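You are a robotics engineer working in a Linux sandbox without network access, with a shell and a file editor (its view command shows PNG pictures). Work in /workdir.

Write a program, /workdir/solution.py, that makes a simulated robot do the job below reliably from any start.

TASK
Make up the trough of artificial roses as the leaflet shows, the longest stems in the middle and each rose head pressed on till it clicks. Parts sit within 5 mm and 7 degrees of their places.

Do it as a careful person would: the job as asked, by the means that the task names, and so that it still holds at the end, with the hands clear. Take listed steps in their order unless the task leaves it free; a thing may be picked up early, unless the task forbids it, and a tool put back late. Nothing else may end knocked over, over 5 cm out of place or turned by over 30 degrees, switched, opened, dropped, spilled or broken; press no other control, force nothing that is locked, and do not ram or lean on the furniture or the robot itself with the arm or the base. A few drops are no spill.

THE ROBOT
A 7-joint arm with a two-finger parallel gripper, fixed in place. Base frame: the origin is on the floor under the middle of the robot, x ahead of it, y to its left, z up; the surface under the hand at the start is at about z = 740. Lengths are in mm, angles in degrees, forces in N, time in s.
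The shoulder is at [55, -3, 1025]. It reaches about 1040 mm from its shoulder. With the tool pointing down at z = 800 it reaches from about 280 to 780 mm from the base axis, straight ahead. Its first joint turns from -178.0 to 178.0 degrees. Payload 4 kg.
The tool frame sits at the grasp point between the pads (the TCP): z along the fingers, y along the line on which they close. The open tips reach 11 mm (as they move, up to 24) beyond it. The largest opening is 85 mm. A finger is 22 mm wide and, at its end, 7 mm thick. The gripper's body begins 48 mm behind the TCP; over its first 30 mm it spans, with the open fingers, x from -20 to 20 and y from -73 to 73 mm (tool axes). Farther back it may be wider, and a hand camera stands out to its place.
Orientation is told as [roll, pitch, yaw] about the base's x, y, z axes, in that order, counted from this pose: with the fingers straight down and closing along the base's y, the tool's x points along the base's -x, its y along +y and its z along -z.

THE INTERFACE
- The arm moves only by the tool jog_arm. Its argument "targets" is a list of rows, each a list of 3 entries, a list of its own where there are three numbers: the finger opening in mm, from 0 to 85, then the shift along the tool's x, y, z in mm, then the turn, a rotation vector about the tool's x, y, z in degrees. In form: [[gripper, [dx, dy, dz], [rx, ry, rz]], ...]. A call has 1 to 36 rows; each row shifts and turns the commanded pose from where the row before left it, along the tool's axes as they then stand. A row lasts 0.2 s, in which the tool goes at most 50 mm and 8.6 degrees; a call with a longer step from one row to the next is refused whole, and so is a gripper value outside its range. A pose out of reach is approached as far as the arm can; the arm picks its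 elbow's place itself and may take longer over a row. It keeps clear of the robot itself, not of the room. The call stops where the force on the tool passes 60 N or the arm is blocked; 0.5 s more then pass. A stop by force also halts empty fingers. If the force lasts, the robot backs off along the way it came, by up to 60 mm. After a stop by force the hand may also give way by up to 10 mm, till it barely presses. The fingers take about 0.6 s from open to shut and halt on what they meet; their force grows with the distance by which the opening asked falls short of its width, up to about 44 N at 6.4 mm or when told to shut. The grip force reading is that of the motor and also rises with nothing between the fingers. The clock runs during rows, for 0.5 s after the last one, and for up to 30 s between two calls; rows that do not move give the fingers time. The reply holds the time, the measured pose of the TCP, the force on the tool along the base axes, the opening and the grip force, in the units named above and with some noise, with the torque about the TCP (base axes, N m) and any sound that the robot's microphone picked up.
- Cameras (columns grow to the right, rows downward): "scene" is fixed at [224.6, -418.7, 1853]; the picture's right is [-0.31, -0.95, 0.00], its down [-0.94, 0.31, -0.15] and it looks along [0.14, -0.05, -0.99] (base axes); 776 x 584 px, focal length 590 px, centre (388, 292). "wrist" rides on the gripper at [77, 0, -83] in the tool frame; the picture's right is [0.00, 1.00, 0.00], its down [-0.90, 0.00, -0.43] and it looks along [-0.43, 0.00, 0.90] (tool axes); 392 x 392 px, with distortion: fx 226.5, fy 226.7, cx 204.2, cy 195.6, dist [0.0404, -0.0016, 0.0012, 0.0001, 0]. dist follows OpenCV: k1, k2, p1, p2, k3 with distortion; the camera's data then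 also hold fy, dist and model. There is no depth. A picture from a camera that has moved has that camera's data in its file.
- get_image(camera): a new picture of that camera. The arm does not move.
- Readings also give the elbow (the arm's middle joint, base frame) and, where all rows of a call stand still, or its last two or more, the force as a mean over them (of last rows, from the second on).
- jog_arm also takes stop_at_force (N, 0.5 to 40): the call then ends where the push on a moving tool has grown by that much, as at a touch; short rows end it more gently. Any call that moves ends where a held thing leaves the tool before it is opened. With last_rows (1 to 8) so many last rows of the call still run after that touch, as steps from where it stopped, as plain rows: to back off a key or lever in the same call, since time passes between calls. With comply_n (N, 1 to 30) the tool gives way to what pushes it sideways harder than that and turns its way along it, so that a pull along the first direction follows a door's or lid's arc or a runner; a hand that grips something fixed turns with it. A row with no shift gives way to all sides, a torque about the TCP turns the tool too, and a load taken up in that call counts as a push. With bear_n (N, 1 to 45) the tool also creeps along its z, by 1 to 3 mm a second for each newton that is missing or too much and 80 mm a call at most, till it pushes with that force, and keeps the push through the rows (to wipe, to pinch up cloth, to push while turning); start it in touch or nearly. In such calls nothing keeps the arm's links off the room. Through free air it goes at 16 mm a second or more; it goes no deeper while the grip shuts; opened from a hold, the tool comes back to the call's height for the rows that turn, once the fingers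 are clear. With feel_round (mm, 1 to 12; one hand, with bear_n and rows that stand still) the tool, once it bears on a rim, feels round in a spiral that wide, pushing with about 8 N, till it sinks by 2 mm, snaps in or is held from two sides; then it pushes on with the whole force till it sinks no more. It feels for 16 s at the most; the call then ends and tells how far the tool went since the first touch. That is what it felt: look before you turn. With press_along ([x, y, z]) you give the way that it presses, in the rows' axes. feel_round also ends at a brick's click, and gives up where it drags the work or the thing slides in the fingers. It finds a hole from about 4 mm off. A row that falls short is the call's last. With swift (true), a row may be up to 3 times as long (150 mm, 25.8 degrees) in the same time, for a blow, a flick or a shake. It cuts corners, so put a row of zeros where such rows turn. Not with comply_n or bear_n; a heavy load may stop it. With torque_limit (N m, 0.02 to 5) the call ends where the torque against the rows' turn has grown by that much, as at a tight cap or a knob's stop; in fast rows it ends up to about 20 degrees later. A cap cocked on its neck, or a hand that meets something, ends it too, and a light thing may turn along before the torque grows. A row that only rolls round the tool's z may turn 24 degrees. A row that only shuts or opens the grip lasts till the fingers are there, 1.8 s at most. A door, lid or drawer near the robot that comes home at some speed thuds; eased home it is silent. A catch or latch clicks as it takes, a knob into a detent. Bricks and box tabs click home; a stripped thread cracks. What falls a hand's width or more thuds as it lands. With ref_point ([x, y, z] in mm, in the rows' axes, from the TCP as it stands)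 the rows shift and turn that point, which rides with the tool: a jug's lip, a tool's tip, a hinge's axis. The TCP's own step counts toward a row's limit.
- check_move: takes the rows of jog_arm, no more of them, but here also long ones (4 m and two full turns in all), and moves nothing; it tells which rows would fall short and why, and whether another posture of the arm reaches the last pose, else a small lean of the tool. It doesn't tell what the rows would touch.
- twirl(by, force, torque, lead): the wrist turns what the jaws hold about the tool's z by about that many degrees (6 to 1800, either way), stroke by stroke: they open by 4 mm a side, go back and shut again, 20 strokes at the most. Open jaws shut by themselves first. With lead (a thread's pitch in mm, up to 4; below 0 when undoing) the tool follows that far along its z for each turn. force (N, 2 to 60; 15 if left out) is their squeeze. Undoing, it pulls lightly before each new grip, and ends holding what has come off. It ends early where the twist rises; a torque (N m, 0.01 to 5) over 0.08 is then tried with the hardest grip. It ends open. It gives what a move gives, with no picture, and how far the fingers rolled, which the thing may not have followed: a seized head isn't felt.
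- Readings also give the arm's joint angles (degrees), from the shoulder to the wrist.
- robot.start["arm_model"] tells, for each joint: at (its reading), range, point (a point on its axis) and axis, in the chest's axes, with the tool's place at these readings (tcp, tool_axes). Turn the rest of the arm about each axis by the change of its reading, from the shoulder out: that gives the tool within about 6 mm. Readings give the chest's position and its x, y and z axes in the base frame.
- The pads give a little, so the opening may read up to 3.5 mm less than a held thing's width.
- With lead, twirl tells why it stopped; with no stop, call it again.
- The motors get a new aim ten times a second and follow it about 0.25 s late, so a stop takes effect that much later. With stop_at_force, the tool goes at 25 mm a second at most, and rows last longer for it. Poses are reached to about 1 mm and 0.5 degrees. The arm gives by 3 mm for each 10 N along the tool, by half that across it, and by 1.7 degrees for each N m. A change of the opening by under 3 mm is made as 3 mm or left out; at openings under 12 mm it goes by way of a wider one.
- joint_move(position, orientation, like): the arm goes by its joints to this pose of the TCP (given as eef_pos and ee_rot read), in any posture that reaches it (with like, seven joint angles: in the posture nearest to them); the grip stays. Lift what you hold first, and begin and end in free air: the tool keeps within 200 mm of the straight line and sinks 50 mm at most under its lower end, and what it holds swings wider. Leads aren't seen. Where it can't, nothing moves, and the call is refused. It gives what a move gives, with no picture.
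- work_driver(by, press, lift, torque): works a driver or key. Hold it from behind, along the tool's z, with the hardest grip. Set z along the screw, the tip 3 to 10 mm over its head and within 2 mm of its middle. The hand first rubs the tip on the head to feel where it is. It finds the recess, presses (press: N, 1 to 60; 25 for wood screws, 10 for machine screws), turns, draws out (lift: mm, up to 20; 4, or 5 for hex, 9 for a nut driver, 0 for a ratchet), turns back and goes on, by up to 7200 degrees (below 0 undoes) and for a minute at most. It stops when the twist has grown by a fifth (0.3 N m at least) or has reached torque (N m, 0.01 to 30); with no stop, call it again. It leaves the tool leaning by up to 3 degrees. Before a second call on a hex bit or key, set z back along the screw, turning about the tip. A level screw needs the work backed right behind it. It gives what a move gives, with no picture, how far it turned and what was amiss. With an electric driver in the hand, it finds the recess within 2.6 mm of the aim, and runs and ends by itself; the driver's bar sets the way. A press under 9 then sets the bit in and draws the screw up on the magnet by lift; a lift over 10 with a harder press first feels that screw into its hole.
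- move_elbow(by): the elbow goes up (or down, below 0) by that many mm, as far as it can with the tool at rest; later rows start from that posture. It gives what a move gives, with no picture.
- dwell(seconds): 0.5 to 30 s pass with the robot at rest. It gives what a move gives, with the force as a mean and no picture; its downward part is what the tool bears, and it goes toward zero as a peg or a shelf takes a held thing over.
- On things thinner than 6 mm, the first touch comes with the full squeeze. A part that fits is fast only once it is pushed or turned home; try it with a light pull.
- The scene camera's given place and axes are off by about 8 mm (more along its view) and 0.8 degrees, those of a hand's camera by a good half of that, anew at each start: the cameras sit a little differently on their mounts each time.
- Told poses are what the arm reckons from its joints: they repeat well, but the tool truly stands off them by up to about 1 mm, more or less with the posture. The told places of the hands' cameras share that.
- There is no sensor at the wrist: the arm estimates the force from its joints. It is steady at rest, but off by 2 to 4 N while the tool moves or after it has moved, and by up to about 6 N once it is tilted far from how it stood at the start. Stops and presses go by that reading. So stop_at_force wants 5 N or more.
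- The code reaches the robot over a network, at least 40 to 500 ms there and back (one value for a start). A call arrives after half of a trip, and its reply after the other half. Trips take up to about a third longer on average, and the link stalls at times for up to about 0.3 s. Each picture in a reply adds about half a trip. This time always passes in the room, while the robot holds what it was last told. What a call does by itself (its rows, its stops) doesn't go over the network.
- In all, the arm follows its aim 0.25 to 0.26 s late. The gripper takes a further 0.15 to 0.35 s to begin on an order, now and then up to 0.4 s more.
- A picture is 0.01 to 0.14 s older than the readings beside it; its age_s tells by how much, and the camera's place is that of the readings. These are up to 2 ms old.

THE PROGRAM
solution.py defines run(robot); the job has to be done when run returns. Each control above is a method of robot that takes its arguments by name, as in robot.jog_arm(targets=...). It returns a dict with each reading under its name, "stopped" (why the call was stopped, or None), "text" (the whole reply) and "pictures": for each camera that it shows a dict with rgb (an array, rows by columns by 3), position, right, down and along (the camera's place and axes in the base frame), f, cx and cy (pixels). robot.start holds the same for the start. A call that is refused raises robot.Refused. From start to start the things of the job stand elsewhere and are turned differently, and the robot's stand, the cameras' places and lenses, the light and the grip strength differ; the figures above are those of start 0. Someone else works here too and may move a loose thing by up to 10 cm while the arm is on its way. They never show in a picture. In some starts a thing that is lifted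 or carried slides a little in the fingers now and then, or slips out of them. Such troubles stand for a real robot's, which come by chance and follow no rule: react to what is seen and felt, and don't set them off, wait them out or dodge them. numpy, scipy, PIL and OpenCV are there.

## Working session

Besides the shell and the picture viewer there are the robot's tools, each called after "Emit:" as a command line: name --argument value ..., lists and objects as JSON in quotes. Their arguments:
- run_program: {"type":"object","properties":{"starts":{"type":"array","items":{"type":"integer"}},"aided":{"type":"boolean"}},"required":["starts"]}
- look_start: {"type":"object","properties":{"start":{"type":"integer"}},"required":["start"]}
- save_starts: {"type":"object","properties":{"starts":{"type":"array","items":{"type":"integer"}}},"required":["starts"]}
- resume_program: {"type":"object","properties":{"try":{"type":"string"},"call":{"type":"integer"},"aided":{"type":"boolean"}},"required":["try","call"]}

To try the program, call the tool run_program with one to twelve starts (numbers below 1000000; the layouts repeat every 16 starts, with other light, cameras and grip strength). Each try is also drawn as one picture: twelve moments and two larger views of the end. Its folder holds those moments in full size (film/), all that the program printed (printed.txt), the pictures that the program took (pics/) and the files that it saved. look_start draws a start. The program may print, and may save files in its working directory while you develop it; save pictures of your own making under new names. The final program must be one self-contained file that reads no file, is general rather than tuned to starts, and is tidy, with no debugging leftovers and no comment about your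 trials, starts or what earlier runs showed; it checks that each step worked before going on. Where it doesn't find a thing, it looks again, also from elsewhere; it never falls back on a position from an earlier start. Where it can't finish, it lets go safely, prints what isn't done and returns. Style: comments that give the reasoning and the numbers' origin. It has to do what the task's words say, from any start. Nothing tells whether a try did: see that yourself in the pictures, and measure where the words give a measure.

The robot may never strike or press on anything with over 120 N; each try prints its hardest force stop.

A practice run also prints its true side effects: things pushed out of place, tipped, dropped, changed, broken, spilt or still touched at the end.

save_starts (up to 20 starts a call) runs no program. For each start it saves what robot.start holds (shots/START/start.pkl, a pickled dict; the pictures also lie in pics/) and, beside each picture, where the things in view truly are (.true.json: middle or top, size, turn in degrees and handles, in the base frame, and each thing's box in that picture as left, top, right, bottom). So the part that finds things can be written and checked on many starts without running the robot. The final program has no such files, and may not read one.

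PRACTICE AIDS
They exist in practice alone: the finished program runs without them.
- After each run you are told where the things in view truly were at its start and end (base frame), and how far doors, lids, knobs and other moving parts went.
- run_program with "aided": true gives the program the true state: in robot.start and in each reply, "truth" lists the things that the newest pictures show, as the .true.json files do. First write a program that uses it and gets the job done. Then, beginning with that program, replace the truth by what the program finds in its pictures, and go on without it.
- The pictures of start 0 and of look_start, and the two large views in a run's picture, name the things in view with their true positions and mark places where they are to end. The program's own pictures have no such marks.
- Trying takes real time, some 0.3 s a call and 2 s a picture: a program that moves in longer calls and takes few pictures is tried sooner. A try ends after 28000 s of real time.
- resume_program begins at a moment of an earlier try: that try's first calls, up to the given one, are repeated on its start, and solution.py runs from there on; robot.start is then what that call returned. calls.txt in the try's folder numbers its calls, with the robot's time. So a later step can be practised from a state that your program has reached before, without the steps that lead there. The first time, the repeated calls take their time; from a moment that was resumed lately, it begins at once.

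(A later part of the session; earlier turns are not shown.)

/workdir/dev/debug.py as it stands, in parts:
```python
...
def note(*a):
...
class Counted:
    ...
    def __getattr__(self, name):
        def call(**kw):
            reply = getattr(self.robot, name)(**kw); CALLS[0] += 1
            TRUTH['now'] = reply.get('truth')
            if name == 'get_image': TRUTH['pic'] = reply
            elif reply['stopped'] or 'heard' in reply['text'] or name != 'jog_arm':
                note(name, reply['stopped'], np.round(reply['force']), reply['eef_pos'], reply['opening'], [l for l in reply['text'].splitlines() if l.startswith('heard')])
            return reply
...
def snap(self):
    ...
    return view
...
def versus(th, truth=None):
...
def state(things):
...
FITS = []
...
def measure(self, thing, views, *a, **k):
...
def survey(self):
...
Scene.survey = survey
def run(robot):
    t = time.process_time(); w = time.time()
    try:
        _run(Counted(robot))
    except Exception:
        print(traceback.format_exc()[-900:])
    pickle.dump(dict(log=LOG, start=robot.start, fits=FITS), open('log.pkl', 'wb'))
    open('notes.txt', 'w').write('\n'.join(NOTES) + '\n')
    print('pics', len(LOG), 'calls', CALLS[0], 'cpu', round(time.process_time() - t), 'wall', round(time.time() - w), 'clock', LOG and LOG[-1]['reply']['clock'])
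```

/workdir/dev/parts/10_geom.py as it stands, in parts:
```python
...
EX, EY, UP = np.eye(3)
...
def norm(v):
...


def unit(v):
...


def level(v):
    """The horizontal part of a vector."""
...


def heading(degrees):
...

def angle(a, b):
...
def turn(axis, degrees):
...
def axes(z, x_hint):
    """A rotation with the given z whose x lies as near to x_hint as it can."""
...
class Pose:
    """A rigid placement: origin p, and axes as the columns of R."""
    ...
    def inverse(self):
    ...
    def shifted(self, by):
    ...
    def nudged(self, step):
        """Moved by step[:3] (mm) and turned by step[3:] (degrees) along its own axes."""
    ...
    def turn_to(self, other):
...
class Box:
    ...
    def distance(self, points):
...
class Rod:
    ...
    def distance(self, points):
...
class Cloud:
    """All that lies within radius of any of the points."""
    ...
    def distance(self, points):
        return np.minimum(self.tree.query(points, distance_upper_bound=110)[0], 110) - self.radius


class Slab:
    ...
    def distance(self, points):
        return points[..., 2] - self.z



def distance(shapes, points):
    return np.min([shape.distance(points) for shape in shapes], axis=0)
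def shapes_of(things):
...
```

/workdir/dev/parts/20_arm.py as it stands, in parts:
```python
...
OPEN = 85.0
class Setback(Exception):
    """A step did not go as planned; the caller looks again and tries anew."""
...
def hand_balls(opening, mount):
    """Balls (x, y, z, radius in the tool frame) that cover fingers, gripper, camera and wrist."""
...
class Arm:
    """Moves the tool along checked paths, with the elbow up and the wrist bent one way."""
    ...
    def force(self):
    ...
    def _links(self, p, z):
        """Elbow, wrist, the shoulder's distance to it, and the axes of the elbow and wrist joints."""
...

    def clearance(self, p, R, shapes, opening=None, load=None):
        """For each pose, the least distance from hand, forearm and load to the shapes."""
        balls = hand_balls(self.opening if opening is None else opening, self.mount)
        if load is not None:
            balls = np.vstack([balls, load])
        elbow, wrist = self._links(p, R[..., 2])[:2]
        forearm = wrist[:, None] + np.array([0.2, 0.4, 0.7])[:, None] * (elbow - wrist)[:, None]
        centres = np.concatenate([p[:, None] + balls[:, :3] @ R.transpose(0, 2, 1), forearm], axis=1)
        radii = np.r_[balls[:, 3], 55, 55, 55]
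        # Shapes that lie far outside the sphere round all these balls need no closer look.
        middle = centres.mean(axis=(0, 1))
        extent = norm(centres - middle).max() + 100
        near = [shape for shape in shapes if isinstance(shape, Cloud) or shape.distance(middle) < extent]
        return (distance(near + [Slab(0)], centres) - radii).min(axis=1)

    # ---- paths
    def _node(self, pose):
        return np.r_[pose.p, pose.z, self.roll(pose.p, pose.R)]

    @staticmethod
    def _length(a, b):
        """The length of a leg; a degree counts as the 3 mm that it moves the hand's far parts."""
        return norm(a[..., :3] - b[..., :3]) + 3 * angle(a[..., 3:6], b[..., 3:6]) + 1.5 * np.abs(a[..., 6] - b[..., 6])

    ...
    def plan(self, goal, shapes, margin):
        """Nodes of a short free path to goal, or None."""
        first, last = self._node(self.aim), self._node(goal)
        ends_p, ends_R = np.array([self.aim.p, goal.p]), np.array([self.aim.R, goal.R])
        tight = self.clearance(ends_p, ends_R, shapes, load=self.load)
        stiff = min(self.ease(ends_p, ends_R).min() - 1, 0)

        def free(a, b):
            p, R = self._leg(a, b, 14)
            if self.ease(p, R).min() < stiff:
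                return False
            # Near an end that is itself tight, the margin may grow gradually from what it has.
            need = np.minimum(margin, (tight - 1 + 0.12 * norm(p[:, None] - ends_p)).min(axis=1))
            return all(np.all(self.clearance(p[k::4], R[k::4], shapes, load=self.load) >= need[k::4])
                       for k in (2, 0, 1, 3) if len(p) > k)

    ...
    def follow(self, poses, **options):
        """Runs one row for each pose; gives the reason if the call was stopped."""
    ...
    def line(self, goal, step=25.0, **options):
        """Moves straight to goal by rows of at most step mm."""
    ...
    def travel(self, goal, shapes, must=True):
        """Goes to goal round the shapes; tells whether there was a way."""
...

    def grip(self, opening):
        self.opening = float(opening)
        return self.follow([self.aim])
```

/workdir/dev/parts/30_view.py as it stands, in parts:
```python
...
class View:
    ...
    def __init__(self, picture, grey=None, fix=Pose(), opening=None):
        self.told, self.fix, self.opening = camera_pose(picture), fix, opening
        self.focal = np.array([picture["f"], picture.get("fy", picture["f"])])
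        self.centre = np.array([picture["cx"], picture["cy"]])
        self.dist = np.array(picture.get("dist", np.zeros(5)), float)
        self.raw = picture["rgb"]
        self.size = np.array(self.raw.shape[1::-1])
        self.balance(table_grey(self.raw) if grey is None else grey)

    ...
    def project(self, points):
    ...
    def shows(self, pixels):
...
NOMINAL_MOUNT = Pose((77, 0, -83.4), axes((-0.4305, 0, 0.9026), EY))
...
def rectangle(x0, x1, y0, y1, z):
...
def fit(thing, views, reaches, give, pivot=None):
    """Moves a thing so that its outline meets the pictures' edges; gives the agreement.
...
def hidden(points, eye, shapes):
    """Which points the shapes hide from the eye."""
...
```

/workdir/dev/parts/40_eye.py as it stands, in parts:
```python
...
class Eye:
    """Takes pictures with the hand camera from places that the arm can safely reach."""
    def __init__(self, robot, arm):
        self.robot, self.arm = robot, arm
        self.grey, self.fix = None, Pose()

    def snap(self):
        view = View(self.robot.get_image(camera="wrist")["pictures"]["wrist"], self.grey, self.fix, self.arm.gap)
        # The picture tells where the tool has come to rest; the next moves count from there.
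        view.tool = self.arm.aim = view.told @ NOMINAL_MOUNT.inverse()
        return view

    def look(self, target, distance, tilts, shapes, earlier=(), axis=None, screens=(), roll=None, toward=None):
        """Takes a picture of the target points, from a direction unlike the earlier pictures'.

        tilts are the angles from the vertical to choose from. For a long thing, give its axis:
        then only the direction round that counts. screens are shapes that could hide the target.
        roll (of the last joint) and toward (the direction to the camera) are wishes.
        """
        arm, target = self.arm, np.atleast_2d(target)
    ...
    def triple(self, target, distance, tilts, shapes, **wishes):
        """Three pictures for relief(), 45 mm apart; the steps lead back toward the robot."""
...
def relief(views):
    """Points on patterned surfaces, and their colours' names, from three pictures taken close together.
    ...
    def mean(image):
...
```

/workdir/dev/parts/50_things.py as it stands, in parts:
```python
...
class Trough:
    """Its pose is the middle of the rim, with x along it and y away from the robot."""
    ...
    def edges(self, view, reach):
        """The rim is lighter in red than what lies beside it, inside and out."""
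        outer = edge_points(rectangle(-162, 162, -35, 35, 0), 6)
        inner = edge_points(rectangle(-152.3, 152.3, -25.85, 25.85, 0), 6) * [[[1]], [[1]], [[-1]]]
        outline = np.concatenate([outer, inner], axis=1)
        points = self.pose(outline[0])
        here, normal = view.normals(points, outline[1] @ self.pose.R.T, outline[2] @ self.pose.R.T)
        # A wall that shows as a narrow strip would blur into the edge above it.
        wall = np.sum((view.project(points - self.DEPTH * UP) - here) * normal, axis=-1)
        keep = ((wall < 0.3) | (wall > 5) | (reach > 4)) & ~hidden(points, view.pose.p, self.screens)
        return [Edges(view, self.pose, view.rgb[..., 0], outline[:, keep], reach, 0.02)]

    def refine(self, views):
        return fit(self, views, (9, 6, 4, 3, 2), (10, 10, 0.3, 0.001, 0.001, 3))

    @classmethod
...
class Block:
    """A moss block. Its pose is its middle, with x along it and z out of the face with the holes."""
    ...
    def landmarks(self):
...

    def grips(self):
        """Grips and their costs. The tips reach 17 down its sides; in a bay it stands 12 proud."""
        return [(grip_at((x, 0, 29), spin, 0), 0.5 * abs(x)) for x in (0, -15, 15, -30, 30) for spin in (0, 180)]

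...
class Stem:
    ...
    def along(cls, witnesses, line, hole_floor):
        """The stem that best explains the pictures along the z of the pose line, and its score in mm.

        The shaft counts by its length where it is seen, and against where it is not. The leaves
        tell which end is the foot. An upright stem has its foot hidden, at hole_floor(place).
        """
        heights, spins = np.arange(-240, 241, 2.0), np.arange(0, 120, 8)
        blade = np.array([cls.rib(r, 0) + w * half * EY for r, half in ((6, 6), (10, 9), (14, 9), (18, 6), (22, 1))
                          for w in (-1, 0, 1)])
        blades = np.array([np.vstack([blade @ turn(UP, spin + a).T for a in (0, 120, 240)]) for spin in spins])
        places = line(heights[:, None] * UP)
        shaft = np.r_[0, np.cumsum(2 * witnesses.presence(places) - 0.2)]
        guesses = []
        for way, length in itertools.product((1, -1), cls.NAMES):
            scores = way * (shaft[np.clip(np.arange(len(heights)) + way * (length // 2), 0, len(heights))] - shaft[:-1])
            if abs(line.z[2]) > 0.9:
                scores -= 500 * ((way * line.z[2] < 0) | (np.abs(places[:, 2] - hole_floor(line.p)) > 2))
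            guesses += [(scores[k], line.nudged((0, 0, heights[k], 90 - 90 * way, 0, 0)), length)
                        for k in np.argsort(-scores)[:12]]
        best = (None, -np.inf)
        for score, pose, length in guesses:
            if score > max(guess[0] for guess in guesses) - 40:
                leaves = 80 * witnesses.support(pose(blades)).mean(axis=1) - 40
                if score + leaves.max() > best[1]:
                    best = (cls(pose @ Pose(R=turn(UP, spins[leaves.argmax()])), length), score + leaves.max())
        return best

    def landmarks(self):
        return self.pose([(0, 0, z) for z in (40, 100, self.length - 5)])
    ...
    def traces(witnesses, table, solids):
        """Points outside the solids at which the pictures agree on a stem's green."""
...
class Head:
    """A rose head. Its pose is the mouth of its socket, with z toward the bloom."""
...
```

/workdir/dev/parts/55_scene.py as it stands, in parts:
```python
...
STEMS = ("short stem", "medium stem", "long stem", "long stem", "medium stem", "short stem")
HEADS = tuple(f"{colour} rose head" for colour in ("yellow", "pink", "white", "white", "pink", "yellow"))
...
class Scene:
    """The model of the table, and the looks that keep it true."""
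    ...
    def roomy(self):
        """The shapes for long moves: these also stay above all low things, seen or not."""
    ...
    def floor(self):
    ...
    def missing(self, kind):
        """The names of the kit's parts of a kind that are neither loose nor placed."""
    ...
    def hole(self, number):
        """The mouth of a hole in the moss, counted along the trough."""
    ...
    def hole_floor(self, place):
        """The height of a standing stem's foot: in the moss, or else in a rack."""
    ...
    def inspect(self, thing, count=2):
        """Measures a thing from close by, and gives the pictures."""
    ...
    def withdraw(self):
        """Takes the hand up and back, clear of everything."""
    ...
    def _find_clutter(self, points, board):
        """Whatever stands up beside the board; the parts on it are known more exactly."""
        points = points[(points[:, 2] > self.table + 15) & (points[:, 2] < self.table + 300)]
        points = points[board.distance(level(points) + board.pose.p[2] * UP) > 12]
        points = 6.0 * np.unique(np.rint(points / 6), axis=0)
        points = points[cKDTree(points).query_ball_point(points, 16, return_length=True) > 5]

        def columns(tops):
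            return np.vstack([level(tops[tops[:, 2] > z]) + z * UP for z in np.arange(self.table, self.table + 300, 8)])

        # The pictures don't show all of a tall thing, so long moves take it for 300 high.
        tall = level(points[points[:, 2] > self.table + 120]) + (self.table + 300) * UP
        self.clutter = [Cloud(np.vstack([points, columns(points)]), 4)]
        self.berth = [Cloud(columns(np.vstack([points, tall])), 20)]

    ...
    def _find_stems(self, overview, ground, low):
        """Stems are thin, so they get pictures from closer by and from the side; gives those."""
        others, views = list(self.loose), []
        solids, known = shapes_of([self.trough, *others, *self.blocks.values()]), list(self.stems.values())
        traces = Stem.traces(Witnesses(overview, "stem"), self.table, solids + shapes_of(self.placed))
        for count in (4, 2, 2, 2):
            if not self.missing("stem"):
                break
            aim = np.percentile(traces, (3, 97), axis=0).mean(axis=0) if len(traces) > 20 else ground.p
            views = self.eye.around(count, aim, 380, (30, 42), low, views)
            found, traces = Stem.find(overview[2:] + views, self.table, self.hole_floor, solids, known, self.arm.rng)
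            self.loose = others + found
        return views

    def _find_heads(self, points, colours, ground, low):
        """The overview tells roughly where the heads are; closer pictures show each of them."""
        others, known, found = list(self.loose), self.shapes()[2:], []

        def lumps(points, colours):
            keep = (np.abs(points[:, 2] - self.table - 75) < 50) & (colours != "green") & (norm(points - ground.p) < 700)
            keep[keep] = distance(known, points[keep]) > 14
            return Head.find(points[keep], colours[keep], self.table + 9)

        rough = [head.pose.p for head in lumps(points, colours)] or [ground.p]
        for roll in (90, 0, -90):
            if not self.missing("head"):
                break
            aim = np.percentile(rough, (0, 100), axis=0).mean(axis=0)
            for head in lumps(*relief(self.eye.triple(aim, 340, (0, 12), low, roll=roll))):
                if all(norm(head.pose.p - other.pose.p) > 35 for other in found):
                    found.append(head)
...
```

View /tmp/a.png

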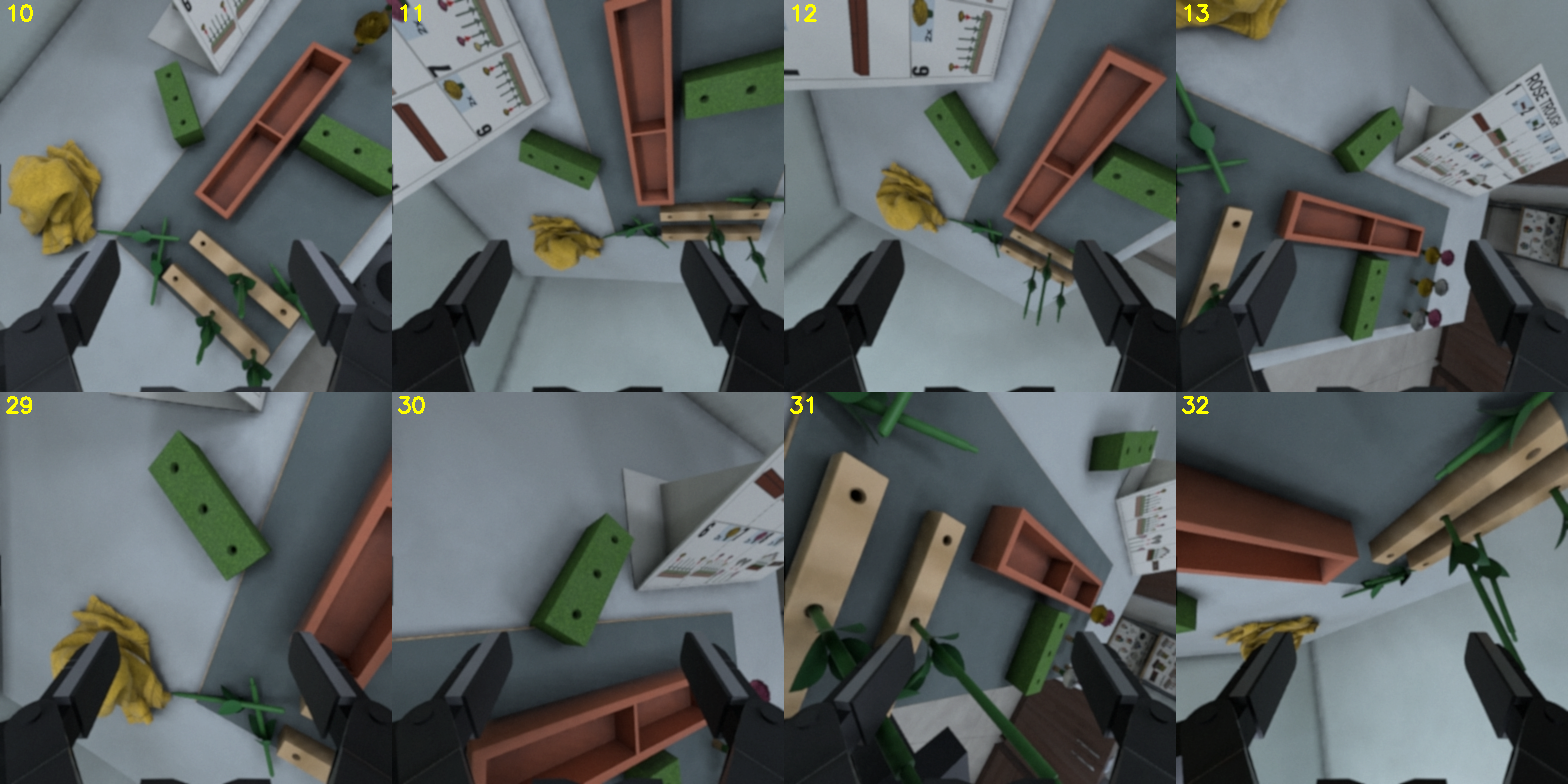

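```bash
cd /workdir; python3 - <<'E'
p='dev/parts/20_arm.py'; s=open(p).read()
old=s[s.index('    def clearance(self'):s.index('    # ---- paths')]
new='''    def gaps(self, p, R, shapes, opening=None, load=None):
        """For each pose and shape, the least distance from hand, forearm and load to it."""
        balls = hand_balls(self.opening if opening is None else opening, self.mount)
        if load is not None:
            balls = np.vstack([balls, load])
        elbow, wrist = self._links(p, R[..., 2])[:2]
        forearm = wrist[:, None] + np.array([0.2, 0.4, 0.7])[:, None] * (elbow - wrist)[:, None]
        centres = np.concatenate([p[:, None] + balls[:, :3] @ R.transpose(0, 2, 1), forearm], axis=1)
        radii = np.r_[balls[:, 3], 55, 55, 55]
        # A ball that stays over 40 from a shape in all these poses needs no closer look.
        middles = centres.mean(axis=0)
        extents = norm(centres - middles).max(axis=0) + radii + 40
        gaps = np.full((len(p), len(shapes)), 40.0)
        for k, shape in enumerate(shapes):
            near = shape.distance(middles) < extents
            if near.any():
                gaps[:, k] = (shape.distance(centres[:, near]) - radii[near]).min(axis=1, initial=40)
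        return gaps

    def clearance(self, p, R, shapes, opening=None, load=None):
        return self.gaps(p, R, shapes, opening, load).min(axis=1)

'''
s=s.replace(old,new)
s=s.replace('''        tight = self.clearance(ends_p, ends_R, shapes, load=self.load)
''','''        tight = self.gaps(ends_p, ends_R, shapes, load=self.load)
''')
s=s.replace('''            # Near an end that is itself tight, the margin may grow gradually from what it has.
            need = np.minimum(margin, (tight - 1 + 0.12 * norm(p[:, None] - ends_p)).min(axis=1))
            return all(np.all(self.clearance(p[k::4], R[k::4], shapes, load=self.load) >= need[k::4])
''','''            # Where an end is itself tight, the margin grows from what it has: steeply up to 0, then slowly.
            away = norm(p[:, None] - ends_p)[..., None]
            need = np.minimum(tight + 0.6 * away, np.maximum(tight, 0) + 0.12 * away).min(axis=1) - 1
            return all(np.all(self.gaps(p[k::4], R[k::4], shapes, load=self.load) >= need[k::4].clip(max=margin))
''')
s=s.replace('''    def grip(self, opening):''','''    def settle(self, goal):
        """Takes out what a move to goal has left over; readings repeat to 0.1 mm."""
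        self.follow([self.aim])
        self.aim = self.pose
        self.follow([goal, goal])

    def grip(self, opening):''')
open(p,'w').write(s)

p='dev/parts/10_geom.py'; s=open(p).read()
s=s.replace('''        return np.minimum(self.tree.query(points, distance_upper_bound=110)[0], 110) - self.radius
''','''        """Exact up to 120, which is all that matters; beyond, it tells no more than the truth."""
        outside = norm(points - points.clip(self.tree.mins, self.tree.maxes))
        return np.minimum(self.tree.query(points, distance_upper_bound=120)[0], outside.clip(120)) - self.radius
''').replace('''- self.z



def''','''- self.z


def''')
s+='''

def crowd_middle(points, radius):
    """The middle of the fullest neighbourhood of that radius."""
    cells = 12.0 * np.unique(np.rint(np.array(points) / 12), axis=0)
    near = max(cKDTree(cells).query_ball_point(cells, radius), key=len)
    return np.percentile(cells[near], (2, 98), axis=0).mean(axis=0)
'''
open(p,'w').write(s)

p='dev/parts/55_scene.py'; s=open(p).read()
s=s.replace('''        points = points[cKDTree(points).query_ball_point(points, 16, return_length=True) > 5]
''','''        # A surface gives a point some 20 neighbours; mismatches along a straight edge give few.
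        core = points[cKDTree(points).query_ball_point(points, 16, return_length=True) > 12]
        points = points[Cloud(core, 14).distance(points) < 0]
''')
s=s.replace('''            aim = np.percentile(traces, (3, 97), axis=0).mean(axis=0) if len(traces) > 20 else ground.p
''','''            traces = traces[distance(self.berth, traces) > 10]      # the leaflet has green in it, too
            aim = crowd_middle(traces, 230) if len(traces) > 20 else ground.p
''')
s=s.replace('''            aim = np.percentile(rough, (0, 100), axis=0).mean(axis=0)
            for head in lumps(*relief(self.eye.triple(aim, 340, (0, 12), low, roll=roll))):''','''            for head in lumps(*relief(self.eye.triple(crowd_middle(rough, 200), 340, (0, 12), low, roll=roll))):''')
open(p,'w').write(s)

p='dev/parts/50_things.py'; s=open(p).read()
s=s.replace('''                    best = (cls(pose @ Pose(R=turn(UP, spins[leaves.argmax()])), length), score + leaves.max())
        return best''','''                    best = (cls(pose @ Pose(R=turn(UP, spins[leaves.argmax()])), length), score + leaves.max())
        if abs(line.z[2]) > 0.9:
            best[0].pose.p[2] = hole_floor(line.p)
        return best''')
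open(p,'w').write(s)
E
cat > dev/parts/60_job.py <<'E'


# ---------------------------------------------------------------------------------------------
# Taking, carrying and letting go
# ---------------------------------------------------------------------------------------------
RISE = 50                                       # grips are reached from this far above


def way_up(R):
    """The steepest direction that stays between the pads."""
    return unit(UP - R[..., 2:, 1] * R[..., 1])


class Hand:
    def __init__(self, arm, eye, scene):
        self.arm, self.eye, self.scene = arm, eye, scene
        self.held = None
        self.in_hand = None                     # the held thing's pose in the tool frame
        self.taken_at = None                    # the tool's pose when it closed

    def _rate(self, tools, shapes, opening, width):
        """Costs of tool poses at which the fingers work between opening and width; inf if ruled out."""
        arm, p, R = self.arm, np.array([tool.p for tool in tools]), np.array([tool.R for tool in tools])
        up = way_up(R)
        ease = np.minimum(arm.ease(p, R), arm.ease(p + RISE * up, R))
        room = np.where(ease > 0, np.inf, -1)
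        for height, gap in ((0, width), (0, opening), (12, opening), (28, opening), (RISE, opening)):
            left = room > 1.5
            if left.any():
                room[left] = np.minimum(room[left], arm.clearance((p + height * up)[left], R[left], shapes, gap))
        return np.where(room > 1.5, 4 * (10 - room).clip(0) + 1.5 * (14 - ease).clip(0), np.inf)

    def choose_end(self, thing, in_hand, ends):
        """The best of the thing's possible end poses for this grip: (cost, pose)."""
        tools = [end @ in_hand.inverse() for end in ends]
        costs = self._rate(tools, self.scene.shapes(thing), thing.WIDTH + 10, thing.WIDTH)
        return costs.min(), ends[costs.argmin()]

    def choose_grip(self, thing, ends):
        """The best grip that also suits one of the end poses: (cost, grip, slant, opening).

        A slant about the tool's x brings a far block within reach; it straightens as the jaws close.
        """
        slants = (0, -5, 5, -10, 10, -14, 14) if isinstance(thing, Block) else (0,)
        grips = [(grip, slant, cost + 4 * abs(slant)) for grip, cost in thing.grips() for slant in slants]
        tools = [thing.pose @ grip.nudged((0, 0, 0, slant, 0, 0)) for grip, slant, _ in grips]
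        shapes, choices = self.scene.shapes(thing), []
        for narrow, opening in enumerate(thing.OPENINGS):
            costs = self._rate(tools, shapes, opening, thing.WIDTH)
            choices += [(cost + own + 12 * narrow, grip, slant, opening) for cost, (grip, slant, own) in zip(costs, grips)]
        best = (np.inf, None, 0, OPEN)
        for cost, grip, slant, opening in sorted(choices, key=lambda choice: choice[0])[:60]:
            if cost >= best[0]:
                break
            cost += self.choose_end(thing, grip.inverse(), ends)[0]
            if cost < best[0]:
                best = (cost, grip, slant, opening)
        return best

    def take(self, name, ends):
        """Picks up the handiest loose part of that name, gripped so that it can go to one of the ends."""
        arm, scene = self.arm, self.scene
        things = [thing for thing in scene.loose if thing.name == name]
        if not things:
            raise Setback(f"no {name} is to be seen")
        thing = min(things, key=lambda thing: self.choose_grip(thing, ends)[0])
        views = scene.inspect(thing)
        _, grip, slant, opening = self.choose_grip(thing, ends)
        if grip is None:
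            raise Setback(f"the {name} can't be reached")
        slanted = grip.nudged((0, 0, 0, slant, 0, 0))
        tool = thing.pose @ slanted
        up = way_up(tool.R)
        arm.grip(opening)
        arm.travel(tool.shifted(RISE * up), scene.roomy())
        # The arm's error differs by a millimetre between postures, so this picture counts most.
        scene.measure(thing, views + 3 * [self.eye.snap()])
        tool = thing.pose @ slanted
        arm.line(tool.shifted(RISE * up))
        if arm.line(tool, 5, stop_at_force=7):
            arm.line(tool.shifted(RISE * up))
            raise Setback(f"the hand met something on its way to the {name}")
        arm.grip(0)
        if abs(arm.gap - thing.WIDTH) > 4:
            arm.grip(opening)
            arm.line(tool.shifted(RISE * up))
            raise Setback(f"the fingers did not close on the {name}")
        scene.loose.remove(thing)
        self.held, self.taken_at = thing, tool
        self._hold(grip.inverse())
        self.eye.snap()
        if arm.line(tool.shifted(40 * up), 10):
            raise Setback(f"the {name} did not come up")
        return thing

    def _hold(self, in_hand):
        balls = self.held.balls()
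        self.in_hand, self.arm.load = in_hand, np.c_[in_hand(balls[:, :3]), balls[:, 3]]

    def sight(self, target, marks, end):
        """Measures the target, and how the held thing sits, from two places beside the pose end.

        With the hand turned as it will be there, the arm's own errors are the same, and drop out.
        """
        arm, scene, thing = self.arm, self.scene, self.held
        shapes, screens = scene.roomy(), scene.shapes(target)
        greens = shapes_of(t for t in scene.loose + scene.placed if isinstance(t, (Block, Stem)))
        ends = [end.shifted(reach * heading(a)) for reach in (55, 80) for a in range(0, 360, 30)]
        costs = []
        for pose in ends:
            thing.pose, tool = pose, pose @ self.in_hand.inverse()
            view, p, R = self.eye.foresee(tool), tool.p[None], tool.R[None]
            unseen = ~view.shows(view.project(marks)) | hidden(marks, view.pose.p, screens + thing.shapes())
            # Green on green gives no edges: follow the lines of sight on beyond the points.
            past = [points + 12 * unit(points - view.pose.p) for points in (marks, thing.tips())]
            muddled = sum(hidden(points, 2 * points - view.pose.p, greens).mean() for points in past)
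            free = arm.ease(p, R)[0] > 1 and arm.clearance(p, R, shapes, load=arm.load)[0] > 10
            costs.append(3 * unseen.mean() + 2 * muddled + norm(pose.p - end.p) / 200 if free else np.inf)
        sides = [self.eye.foresee(pose @ self.in_hand.inverse()).pose.p - marks.mean(axis=0) for pose in ends]
        pairs = [(costs[i] + 1.1 * costs[j] - min(angle(level(sides[i]), level(sides[j])), 70) / 35, i, j)
                 for i, j in itertools.permutations(range(len(ends)), 2)]
        cost, *chosen = min(pairs)
        if cost == np.inf:
            raise Setback(f"there is no room beside the {target.name}")
        views = []
        for k in chosen:
            arm.travel(ends[k] @ self.in_hand.inverse(), shapes)
            views.append(self.eye.snap())
            self.gauge(views[-1])
            views[-1].screens = thing.shapes()
        scene.measure(target, views)

    def gauge(self, view):
        """Measures how the thing sits: the pads let it slide along them and turn between them."""
        thing = self.held
        thing.pose, thing.screens = view.tool @ self.in_hand, []
        agreed = fit(thing, [view], (12, 8, 5, 3, 3, 2), (3, 0.5, 3, 0.5, 3, 0.5), view.tool)
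        self._hold(view.tool.inverse() @ thing.pose)
        return agreed

    def lower(self, end, height, force):
        """Brings the held thing to height above the pose end and down until it bears; gives what is left."""
        arm, tool = self.arm, end @ self.in_hand.inverse()
        arm.travel(tool.shifted((height + 12) * end.z), self.scene.shapes())
        arm.line(tool.shifted(height * end.z))
        arm.settle(tool.shifted(height * end.z))
        arm.line(tool, 3, stop_at_force=force)
        return (arm.pose.p - tool.p) @ end.z

    def release(self):
        """Opens and lifts the hand clear; gives the thing."""
        arm, thing = self.arm, self.held
        thing.pose, self.held, arm.load = arm.pose @ self.in_hand, None, None
        arm.grip(thing.WIDTH + 10)
        arm.follow([arm.aim])
        arm.line(arm.aim.shifted(RISE * way_up(arm.aim.R)), 10)
        return thing


# ---------------------------------------------------------------------------------------------
# The job
# ---------------------------------------------------------------------------------------------
def spins(place, z=UP):
    """Poses at a place for a round thing, turned every way."""
    return [Pose(place, axes(z, heading(a))) for a in range(0, 360, 15)]


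class Job:
    def __init__(self, robot):
        self.arm = Arm(robot)
        self.eye = Eye(robot, self.arm)
        self.scene = Scene(self.arm, self.eye)
        self.hand = Hand(self.arm, self.eye, self.scene)

    def seat_block(self, bay):
        scene, hand, trough = self.scene, self.hand, self.scene.trough

        def ends():
            # The fingers stay over the rim, so the block is let go 10 over the bay's floor.
            return [trough.pose.nudged((Trough.BAYS[bay], 0, 25 - Trough.DEPTH + 10, 0, 0, flip)) for flip in (0, 180)]

        block = hand.take(Block.name, ends())
        end = hand.choose_end(block, hand.in_hand, ends())[1]
        hand.sight(trough, trough.landmarks(bay), end.shifted(65 * UP))
        end = max(ends(), key=lambda pose: pose.x @ end.x)
        left = hand.lower(end, 33, 7)
        if left > 15:
            raise Setback("the block does not go into its bay")
        hand.release()
        block.pose, scene.blocks[bay] = end.shifted(-10 * UP), block
        scene.inspect(block)

    def plant_stem(self, hole):
        scene, hand, block = self.scene, self.hand, self.scene.blocks[hole // 3]
        stem = hand.take(STEMS[hole], spins(scene.hole(hole) - Block.HOLE_DEPTH * UP))
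        end = hand.choose_end(stem, hand.in_hand, spins(scene.hole(hole) - Block.HOLE_DEPTH * UP))[1]
        hand.sight(block, block.corners(), end.shifted(60 * UP))
        end = Pose(scene.hole(hole) - Block.HOLE_DEPTH * UP, axes(UP, end.x))
        left = hand.lower(end, 40, 7)
        if left > 15:
            raise Setback("the stem does not go into its hole")
        hand.release()
        stem.pose, scene.stems[hole] = end, stem
        scene.inspect(stem)

    def press_head(self, hole):
        arm, scene, hand, stem = self.arm, self.scene, self.hand, self.scene.stems[hole]
        head = hand.take(HEADS[hole], spins(stem.top - Head.SOCKET * UP))
        end = hand.choose_end(head, hand.in_hand, spins(stem.top - Head.SOCKET * UP))[1]
        hand.sight(stem, stem.pose([(0, 0, stem.length - z) for z in (2, 15, 30)]), end.shifted(32 * UP))
        end = Pose(stem.top - Head.SOCKET * stem.pose.z, axes(stem.pose.z, end.x))
        arm.sounds = ""
        left = hand.lower(end.shifted(-4 * end.z), 20, 7) - 4
        if left > 6:
            raise Setback("the head does not go onto its stem")
        arm.line(arm.aim.shifted(-16 * end.z), 1, stop_at_force=30)
        hand.release()
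        head.pose, scene.heads[hole] = end, head

    def steps(self):
        return ([(self.seat_block, bay) for bay in (0, 1)]
                + [(step, hole) for step in (self.plant_stem, self.press_head) for hole in (0, 5, 1, 4, 2, 3)])

    def work(self):
        self.scene.survey()
        if self.scene.missing(""):
            raise Setback("missing")
        for step, place in self.steps():
            step(place)
        self.scene.withdraw()


def run(robot):
    Job(robot).work()
E
python3 - <<'E'
p='/workdir/dev/parts/50_things.py'; s=open(p).read()
s=s.replace('''    def refine(self, views):
        return fit(self, views, (9, 6, 4, 3, 2)''','''    def landmarks(self, bay):
        return self.pose([(self.BAYS[bay] + x, y, 0) for x in (-80, 0, 80) for y in (-30, 30)])

    def refine(self, views):
        return fit(self, views, (9, 6, 4, 3, 2)''')
s=s.replace('''    def refine(self, views):
        return fit(self, views, (8, 6, 4, 3, 3, 2), self.GIVE)
''','''    def corners(self):
        return self.pose(rectangle(-74, 74, -25, 25, 25))

    tips = corners                              # what has to show well while it is held

    def refine(self, views):
        return fit(self, views, (8, 6, 4, 3, 3, 2), self.GIVE)
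''')
s=s.replace('''    def grips(self):
        """Grips on the bare''','''    def tips(self):
        return self.pose([(x, y, 0) for x, y in ((-6, 0), (6, 0), (0, -6), (0, 6))])

    def grips(self):
        """Grips on the bare''')
s=s.replace('''    def refine(self, views):
        return fit(self, views, (8, 6, 4, 3, 2), (8, 8''','''    def tips(self):
        return self.pose([(x, y, 0) for x, y in ((-9, 0), (9, 0), (0, -9), (0, 9))])

    def refine(self, views):
        return fit(self, views, (8, 6, 4, 3, 2), (8, 8''')
s=s.replace('view.pose.p, self.screens','view.pose.p, view.screens + self.screens')
open(p,'w').write(s)
p='/workdir/dev/parts/30_view.py'; s=open(p).read()
s=s.replace('''        self.raw = picture["rgb"]
''','''        self.raw = picture["rgb"]
        self.screens = []                       # the shapes of what the hand held
''')
open(p,'w').write(s)
p='/workdir/dev/parts/40_eye.py'; s=open(p).read()
s=s.replace('''        self.grey, self.fix = None, Pose()
''','''        self.grey, self.fix, self.last = None, Pose(), None
''')
s=s.replace('''NOMINAL_MOUNT.inverse()
        return view
''','''NOMINAL_MOUNT.inverse()
        self.last = view
        return view

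    def foresee(self, tool):
        """The last picture's camera, as it would stand with the tool at that pose."""
        view = copy.copy(self.last)
        view.told = tool @ NOMINAL_MOUNT
        return view
''')
open(p,'w').write(s)
p='/workdir/dev/debug.py'; s=open(p).read()
s=s.replace('''def run(robot):''','''_gauge = Hand.gauge
def gauge(self, view):
    before = self.in_hand
    FITS.append(dict(views=[view.n], in_hand=(before.p, before.R), held=state([self.held]), scene=state([self.scene.trough] + self.scene.loose + self.scene.placed)))
    q = _gauge(self, view)
    d = self.in_hand @ before.inverse()
    note('gauge', len(FITS) - 1, versus(self.held), f'q{q:.2f}', 'tip moved', (self.in_hand.p - before.p).round(1), Pose().turn_to(d).round(1))
    return q
Hand.gauge = gauge
_lower = Hand.lower
def lower(self, end, *a, **k):
    left = _lower(self, end, *a, **k); note('lower left', round(left, 1), 'force', self.arm.force.round(1)); return left
Hand.lower = lower
_choose = Hand.choose_grip
def choose_grip(self, thing, ends):
    t = time.process_time(); r = _choose(self, thing, ends)
    note('grip', thing.name, round(r[0]), r[1] and (r[1].p.round(), round(angle(r[1].z, -UP))), r[2:], f'{time.process_time() - t:.1f}s'); return r
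Hand.choose_grip = choose_grip
def checkpoint(name):
    inner = getattr(Job, name)
    def step(self, place):
        sc = self.scene
        note('=====', name, place, 'clock', self.arm.reply['clock'])
        SAVES[CALLS[0]] = dict(step=(name, place), table=sc.table, trough=state([sc.trough]), loose=state(sc.loose), fix=(self.eye.fix.p, self.eye.fix.R), grey=self.eye.grey,
            placed=[{k: state([v])[0] for k, v in d.items()} for d in (sc.blocks, sc.stems, sc.heads)], clutter=sc.clutter[0].points, berth=sc.berth[0].points,
            fixed=[(b.pose.p, b.pose.R, b.half) for b in sc.fixed[1:]], opening=self.arm.opening)
        return inner(self, place)
    step.__name__ = name
    setattr(Job, name, step)
SAVES = {}
for _n in ('seat_block', 'plant_stem', 'press_head'): checkpoint(_n)
def run(robot):''')
s=s.replace("fits=FITS)","fits=FITS, saves=SAVES)").replace("or name != 'jog_arm':","or name not in ('jog_arm', 'move_elbow'):")
open(p,'w').write(s)
E
dev/build.sh
```

```text
1826 solution.py
```

Emit:
run_program --starts '[1,8]' --aided true

```text
start 1: the program ran to its end; ended at 457 s after 313 calls; force stops 0; side effects: rose stem is still touched; picture: runs/014_start1/film.png
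truly, at the start (base frame, mm): moss block middle [582.0, -377.0, 774.0], turned -135.0 degrees; moss block middle [447.0, -511.0, 774.0], turned -135.0 degrees; short stem middle [530.0, -42.0, 815.0], turned -135.0 degrees; medium stem middle [585.0, -96.0, 831.0], turned -135.0 degrees; long stem middle [590.0, -208.0, 845.0], turned -135.0 degrees; long stem middle [533.0, -151.0, 845.0], turned -135.0 degrees; medium stem middle [642.0, -153.0, 831.0], turned -135.0 degrees; short stem middle [476.0, -95.0, 815.0], turned -135.0 degrees; yellow rose head middle [219.0, -460.0, 787.0], turned -135.0 degrees; pink rose head middle [223.0, -569.0, 787.0], turned -135.0 degrees; white rose head middle [163.0, -403.0, 787.0], turned -135.0 degrees; white rose head middle [166.0, -513.0, 787.0], turned -135.0 degrees; pink rose head middle [110.0, -456.0, 787.0], turned -135.0 degrees; yellow rose head middle [276.0, -516.0, 787.0], turned -135.0 degrees; flower trough middle [450.0, -380.0, 772.0], turned -135.0 degrees; flower kit board middle [414.0, -343.0, 758.0], turned -135.0 degrees
truly, at the end (base frame, mm): moss block middle [505.0, -326.0, 782.0], turned -135.0 degrees; moss block middle [395.0, -436.0, 782.0], turned -135.0 degrees; short stem middle [363.0, -473.0, 835.0], turned -90.0 degrees; medium stem middle [509.0, -326.0, 850.0], turned -84.0 degrees; long stem middle [467.0, -366.0, 865.0], turned 154.0 degrees; long stem middle [424.0, -402.0, 900.0], turned 31.0 degrees; medium stem middle [393.0, -433.0, 850.0], turned 41.0 degrees; yellow rose head middle [219.0, -460.0, 787.0], turned -135.0 degrees; pink rose head middle [223.0, -569.0, 787.0], turned -135.0 degrees; white rose head middle [163.0, -403.0, 787.0], turned -135.0 degrees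; white rose head middle [166.0, -513.0, 787.0], turned -135.0 degrees; pink rose head middle [109.0, -456.0, 787.0], turned -135.0 degrees; yellow rose head middle [276.0, -516.0, 787.0], turned -135.0 degrees; flower trough middle [450.0, -380.0, 772.0], turned -135.0 degrees; flower kit board middle [414.0, -343.0, 758.0], turned -135.0 degrees; leaflet middle [403.0, -790.0, 873.0], turned -140.0 degrees
Traceback (most recent call last):
  File "solution.py", line 1821, in run
    _run(Counted(robot))
    ~~~~^^^^^^^^^^^^^^^^
  File "solution.py", line 1731, in run
    Job(robot).work()
    ~~~~~~~~~~~~~~~^^
  File "solution.py", line 1726, in work
    step(place)
    ~~~~^^^^^^^
  File "solution.py", line 1813, in step
    return inner(self, place)
  File "solution.py", line 1698, in plant_stem
    raise Setback("the stem does not go into its hole")
<run_path>.Setback: the stem does not go into its hole

pics 79 calls 313 cpu 25 wall 678 clock 450.6

start 8: the program ran to its end; ended at 94 s after 68 calls; force stops 0; side effects: none; picture: runs/014_start8/film.png
truly, at the start (base frame, mm): moss block middle [409.0, -344.0, 774.0], turned -150.0 degrees; moss block middle [447.0, -582.0, 774.0], turned -135.0 degrees; short stem middle [530.0, -113.0, 815.0], turned -135.0 degrees; medium stem middle [585.0, -167.0, 831.0], turned -135.0 degrees; long stem middle [717.0, -339.0, 764.0], turned 69.0 degrees; long stem middle [532.0, -219.0, 846.0], turned -135.0 degrees; medium stem middle [693.0, -235.0, 767.0], turned -20.0 degrees; short stem middle [477.0, -166.0, 815.0], turned -135.0 degrees; yellow rose head middle [219.0, -530.0, 787.0], turned -135.0 degrees; pink rose head middle [223.0, -640.0, 787.0], turned -135.0 degrees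; white rose head middle [163.0, -474.0, 787.0], turned -135.0 degrees; white rose head middle [166.0, -583.0, 787.0], turned -135.0 degrees; pink rose head middle [109.0, -527.0, 787.0], turned -135.0 degrees; yellow rose head middle [276.0, -587.0, 787.0], turned -135.0 degrees; flower kit board middle [414.0, -414.0, 758.0], turned -135.0 degrees
truly, at the end (base frame, mm): moss block middle [418.0, -254.0, 774.0], turned -152.0 degrees; moss block middle [447.0, -582.0, 774.0], turned -135.0 degrees; medium stem middle [585.0, -167.0, 831.0], turned -135.0 degrees; long stem middle [717.0, -339.0, 764.0], turned 69.0 degrees; long stem middle [532.0, -219.0, 846.0], turned -135.0 degrees; medium stem middle [693.0, -235.0, 767.0], turned -20.0 degrees; yellow rose head middle [219.0, -530.0, 787.0], turned -135.0 degrees; pink rose head middle [223.0, -640.0, 787.0], turned -135.0 degrees; white rose head middle [163.0, -474.0, 787.0], turned -135.0 degrees; white rose head middle [166.0, -583.0, 787.0], turned -135.0 degrees; pink rose head middle [109.0, -527.0, 787.0], turned -135.0 degrees; yellow rose head middle [276.0, -587.0, 787.0], turned -135.0 degrees; flower kit board middle [414.0, -414.0, 758.0], turned -135.0 degrees; flower trough middle [450.0, -451.0, 772.0], turned -135.0 degrees
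Traceback (most recent call last):
  File "solution.py", line 1821, in run
    _run(Counted(robot))
    ~~~~^^^^^^^^^^^^^^^^
  File "solution.py", line 1731, in run
    Job(robot).work()
    ~~~~~~~~~~~~~~~^^
  File "solution.py", line 1726, in work
    step(place)
    ~~~~^^^^^^^
  File "solution.py", line 1813, in step
    return inner(self, place)
  File "solution.py", line 1679, in seat_block
    block = hand.take(Block.name, ends())
  File "solution.py", line 1584, in take
    raise Setback(f"the fingers did not close on the {name}")
<run_path>.Setback: the fingers did not close on the moss block

pics 23 calls 68 cpu 16 wall 115 clock 85.5
```

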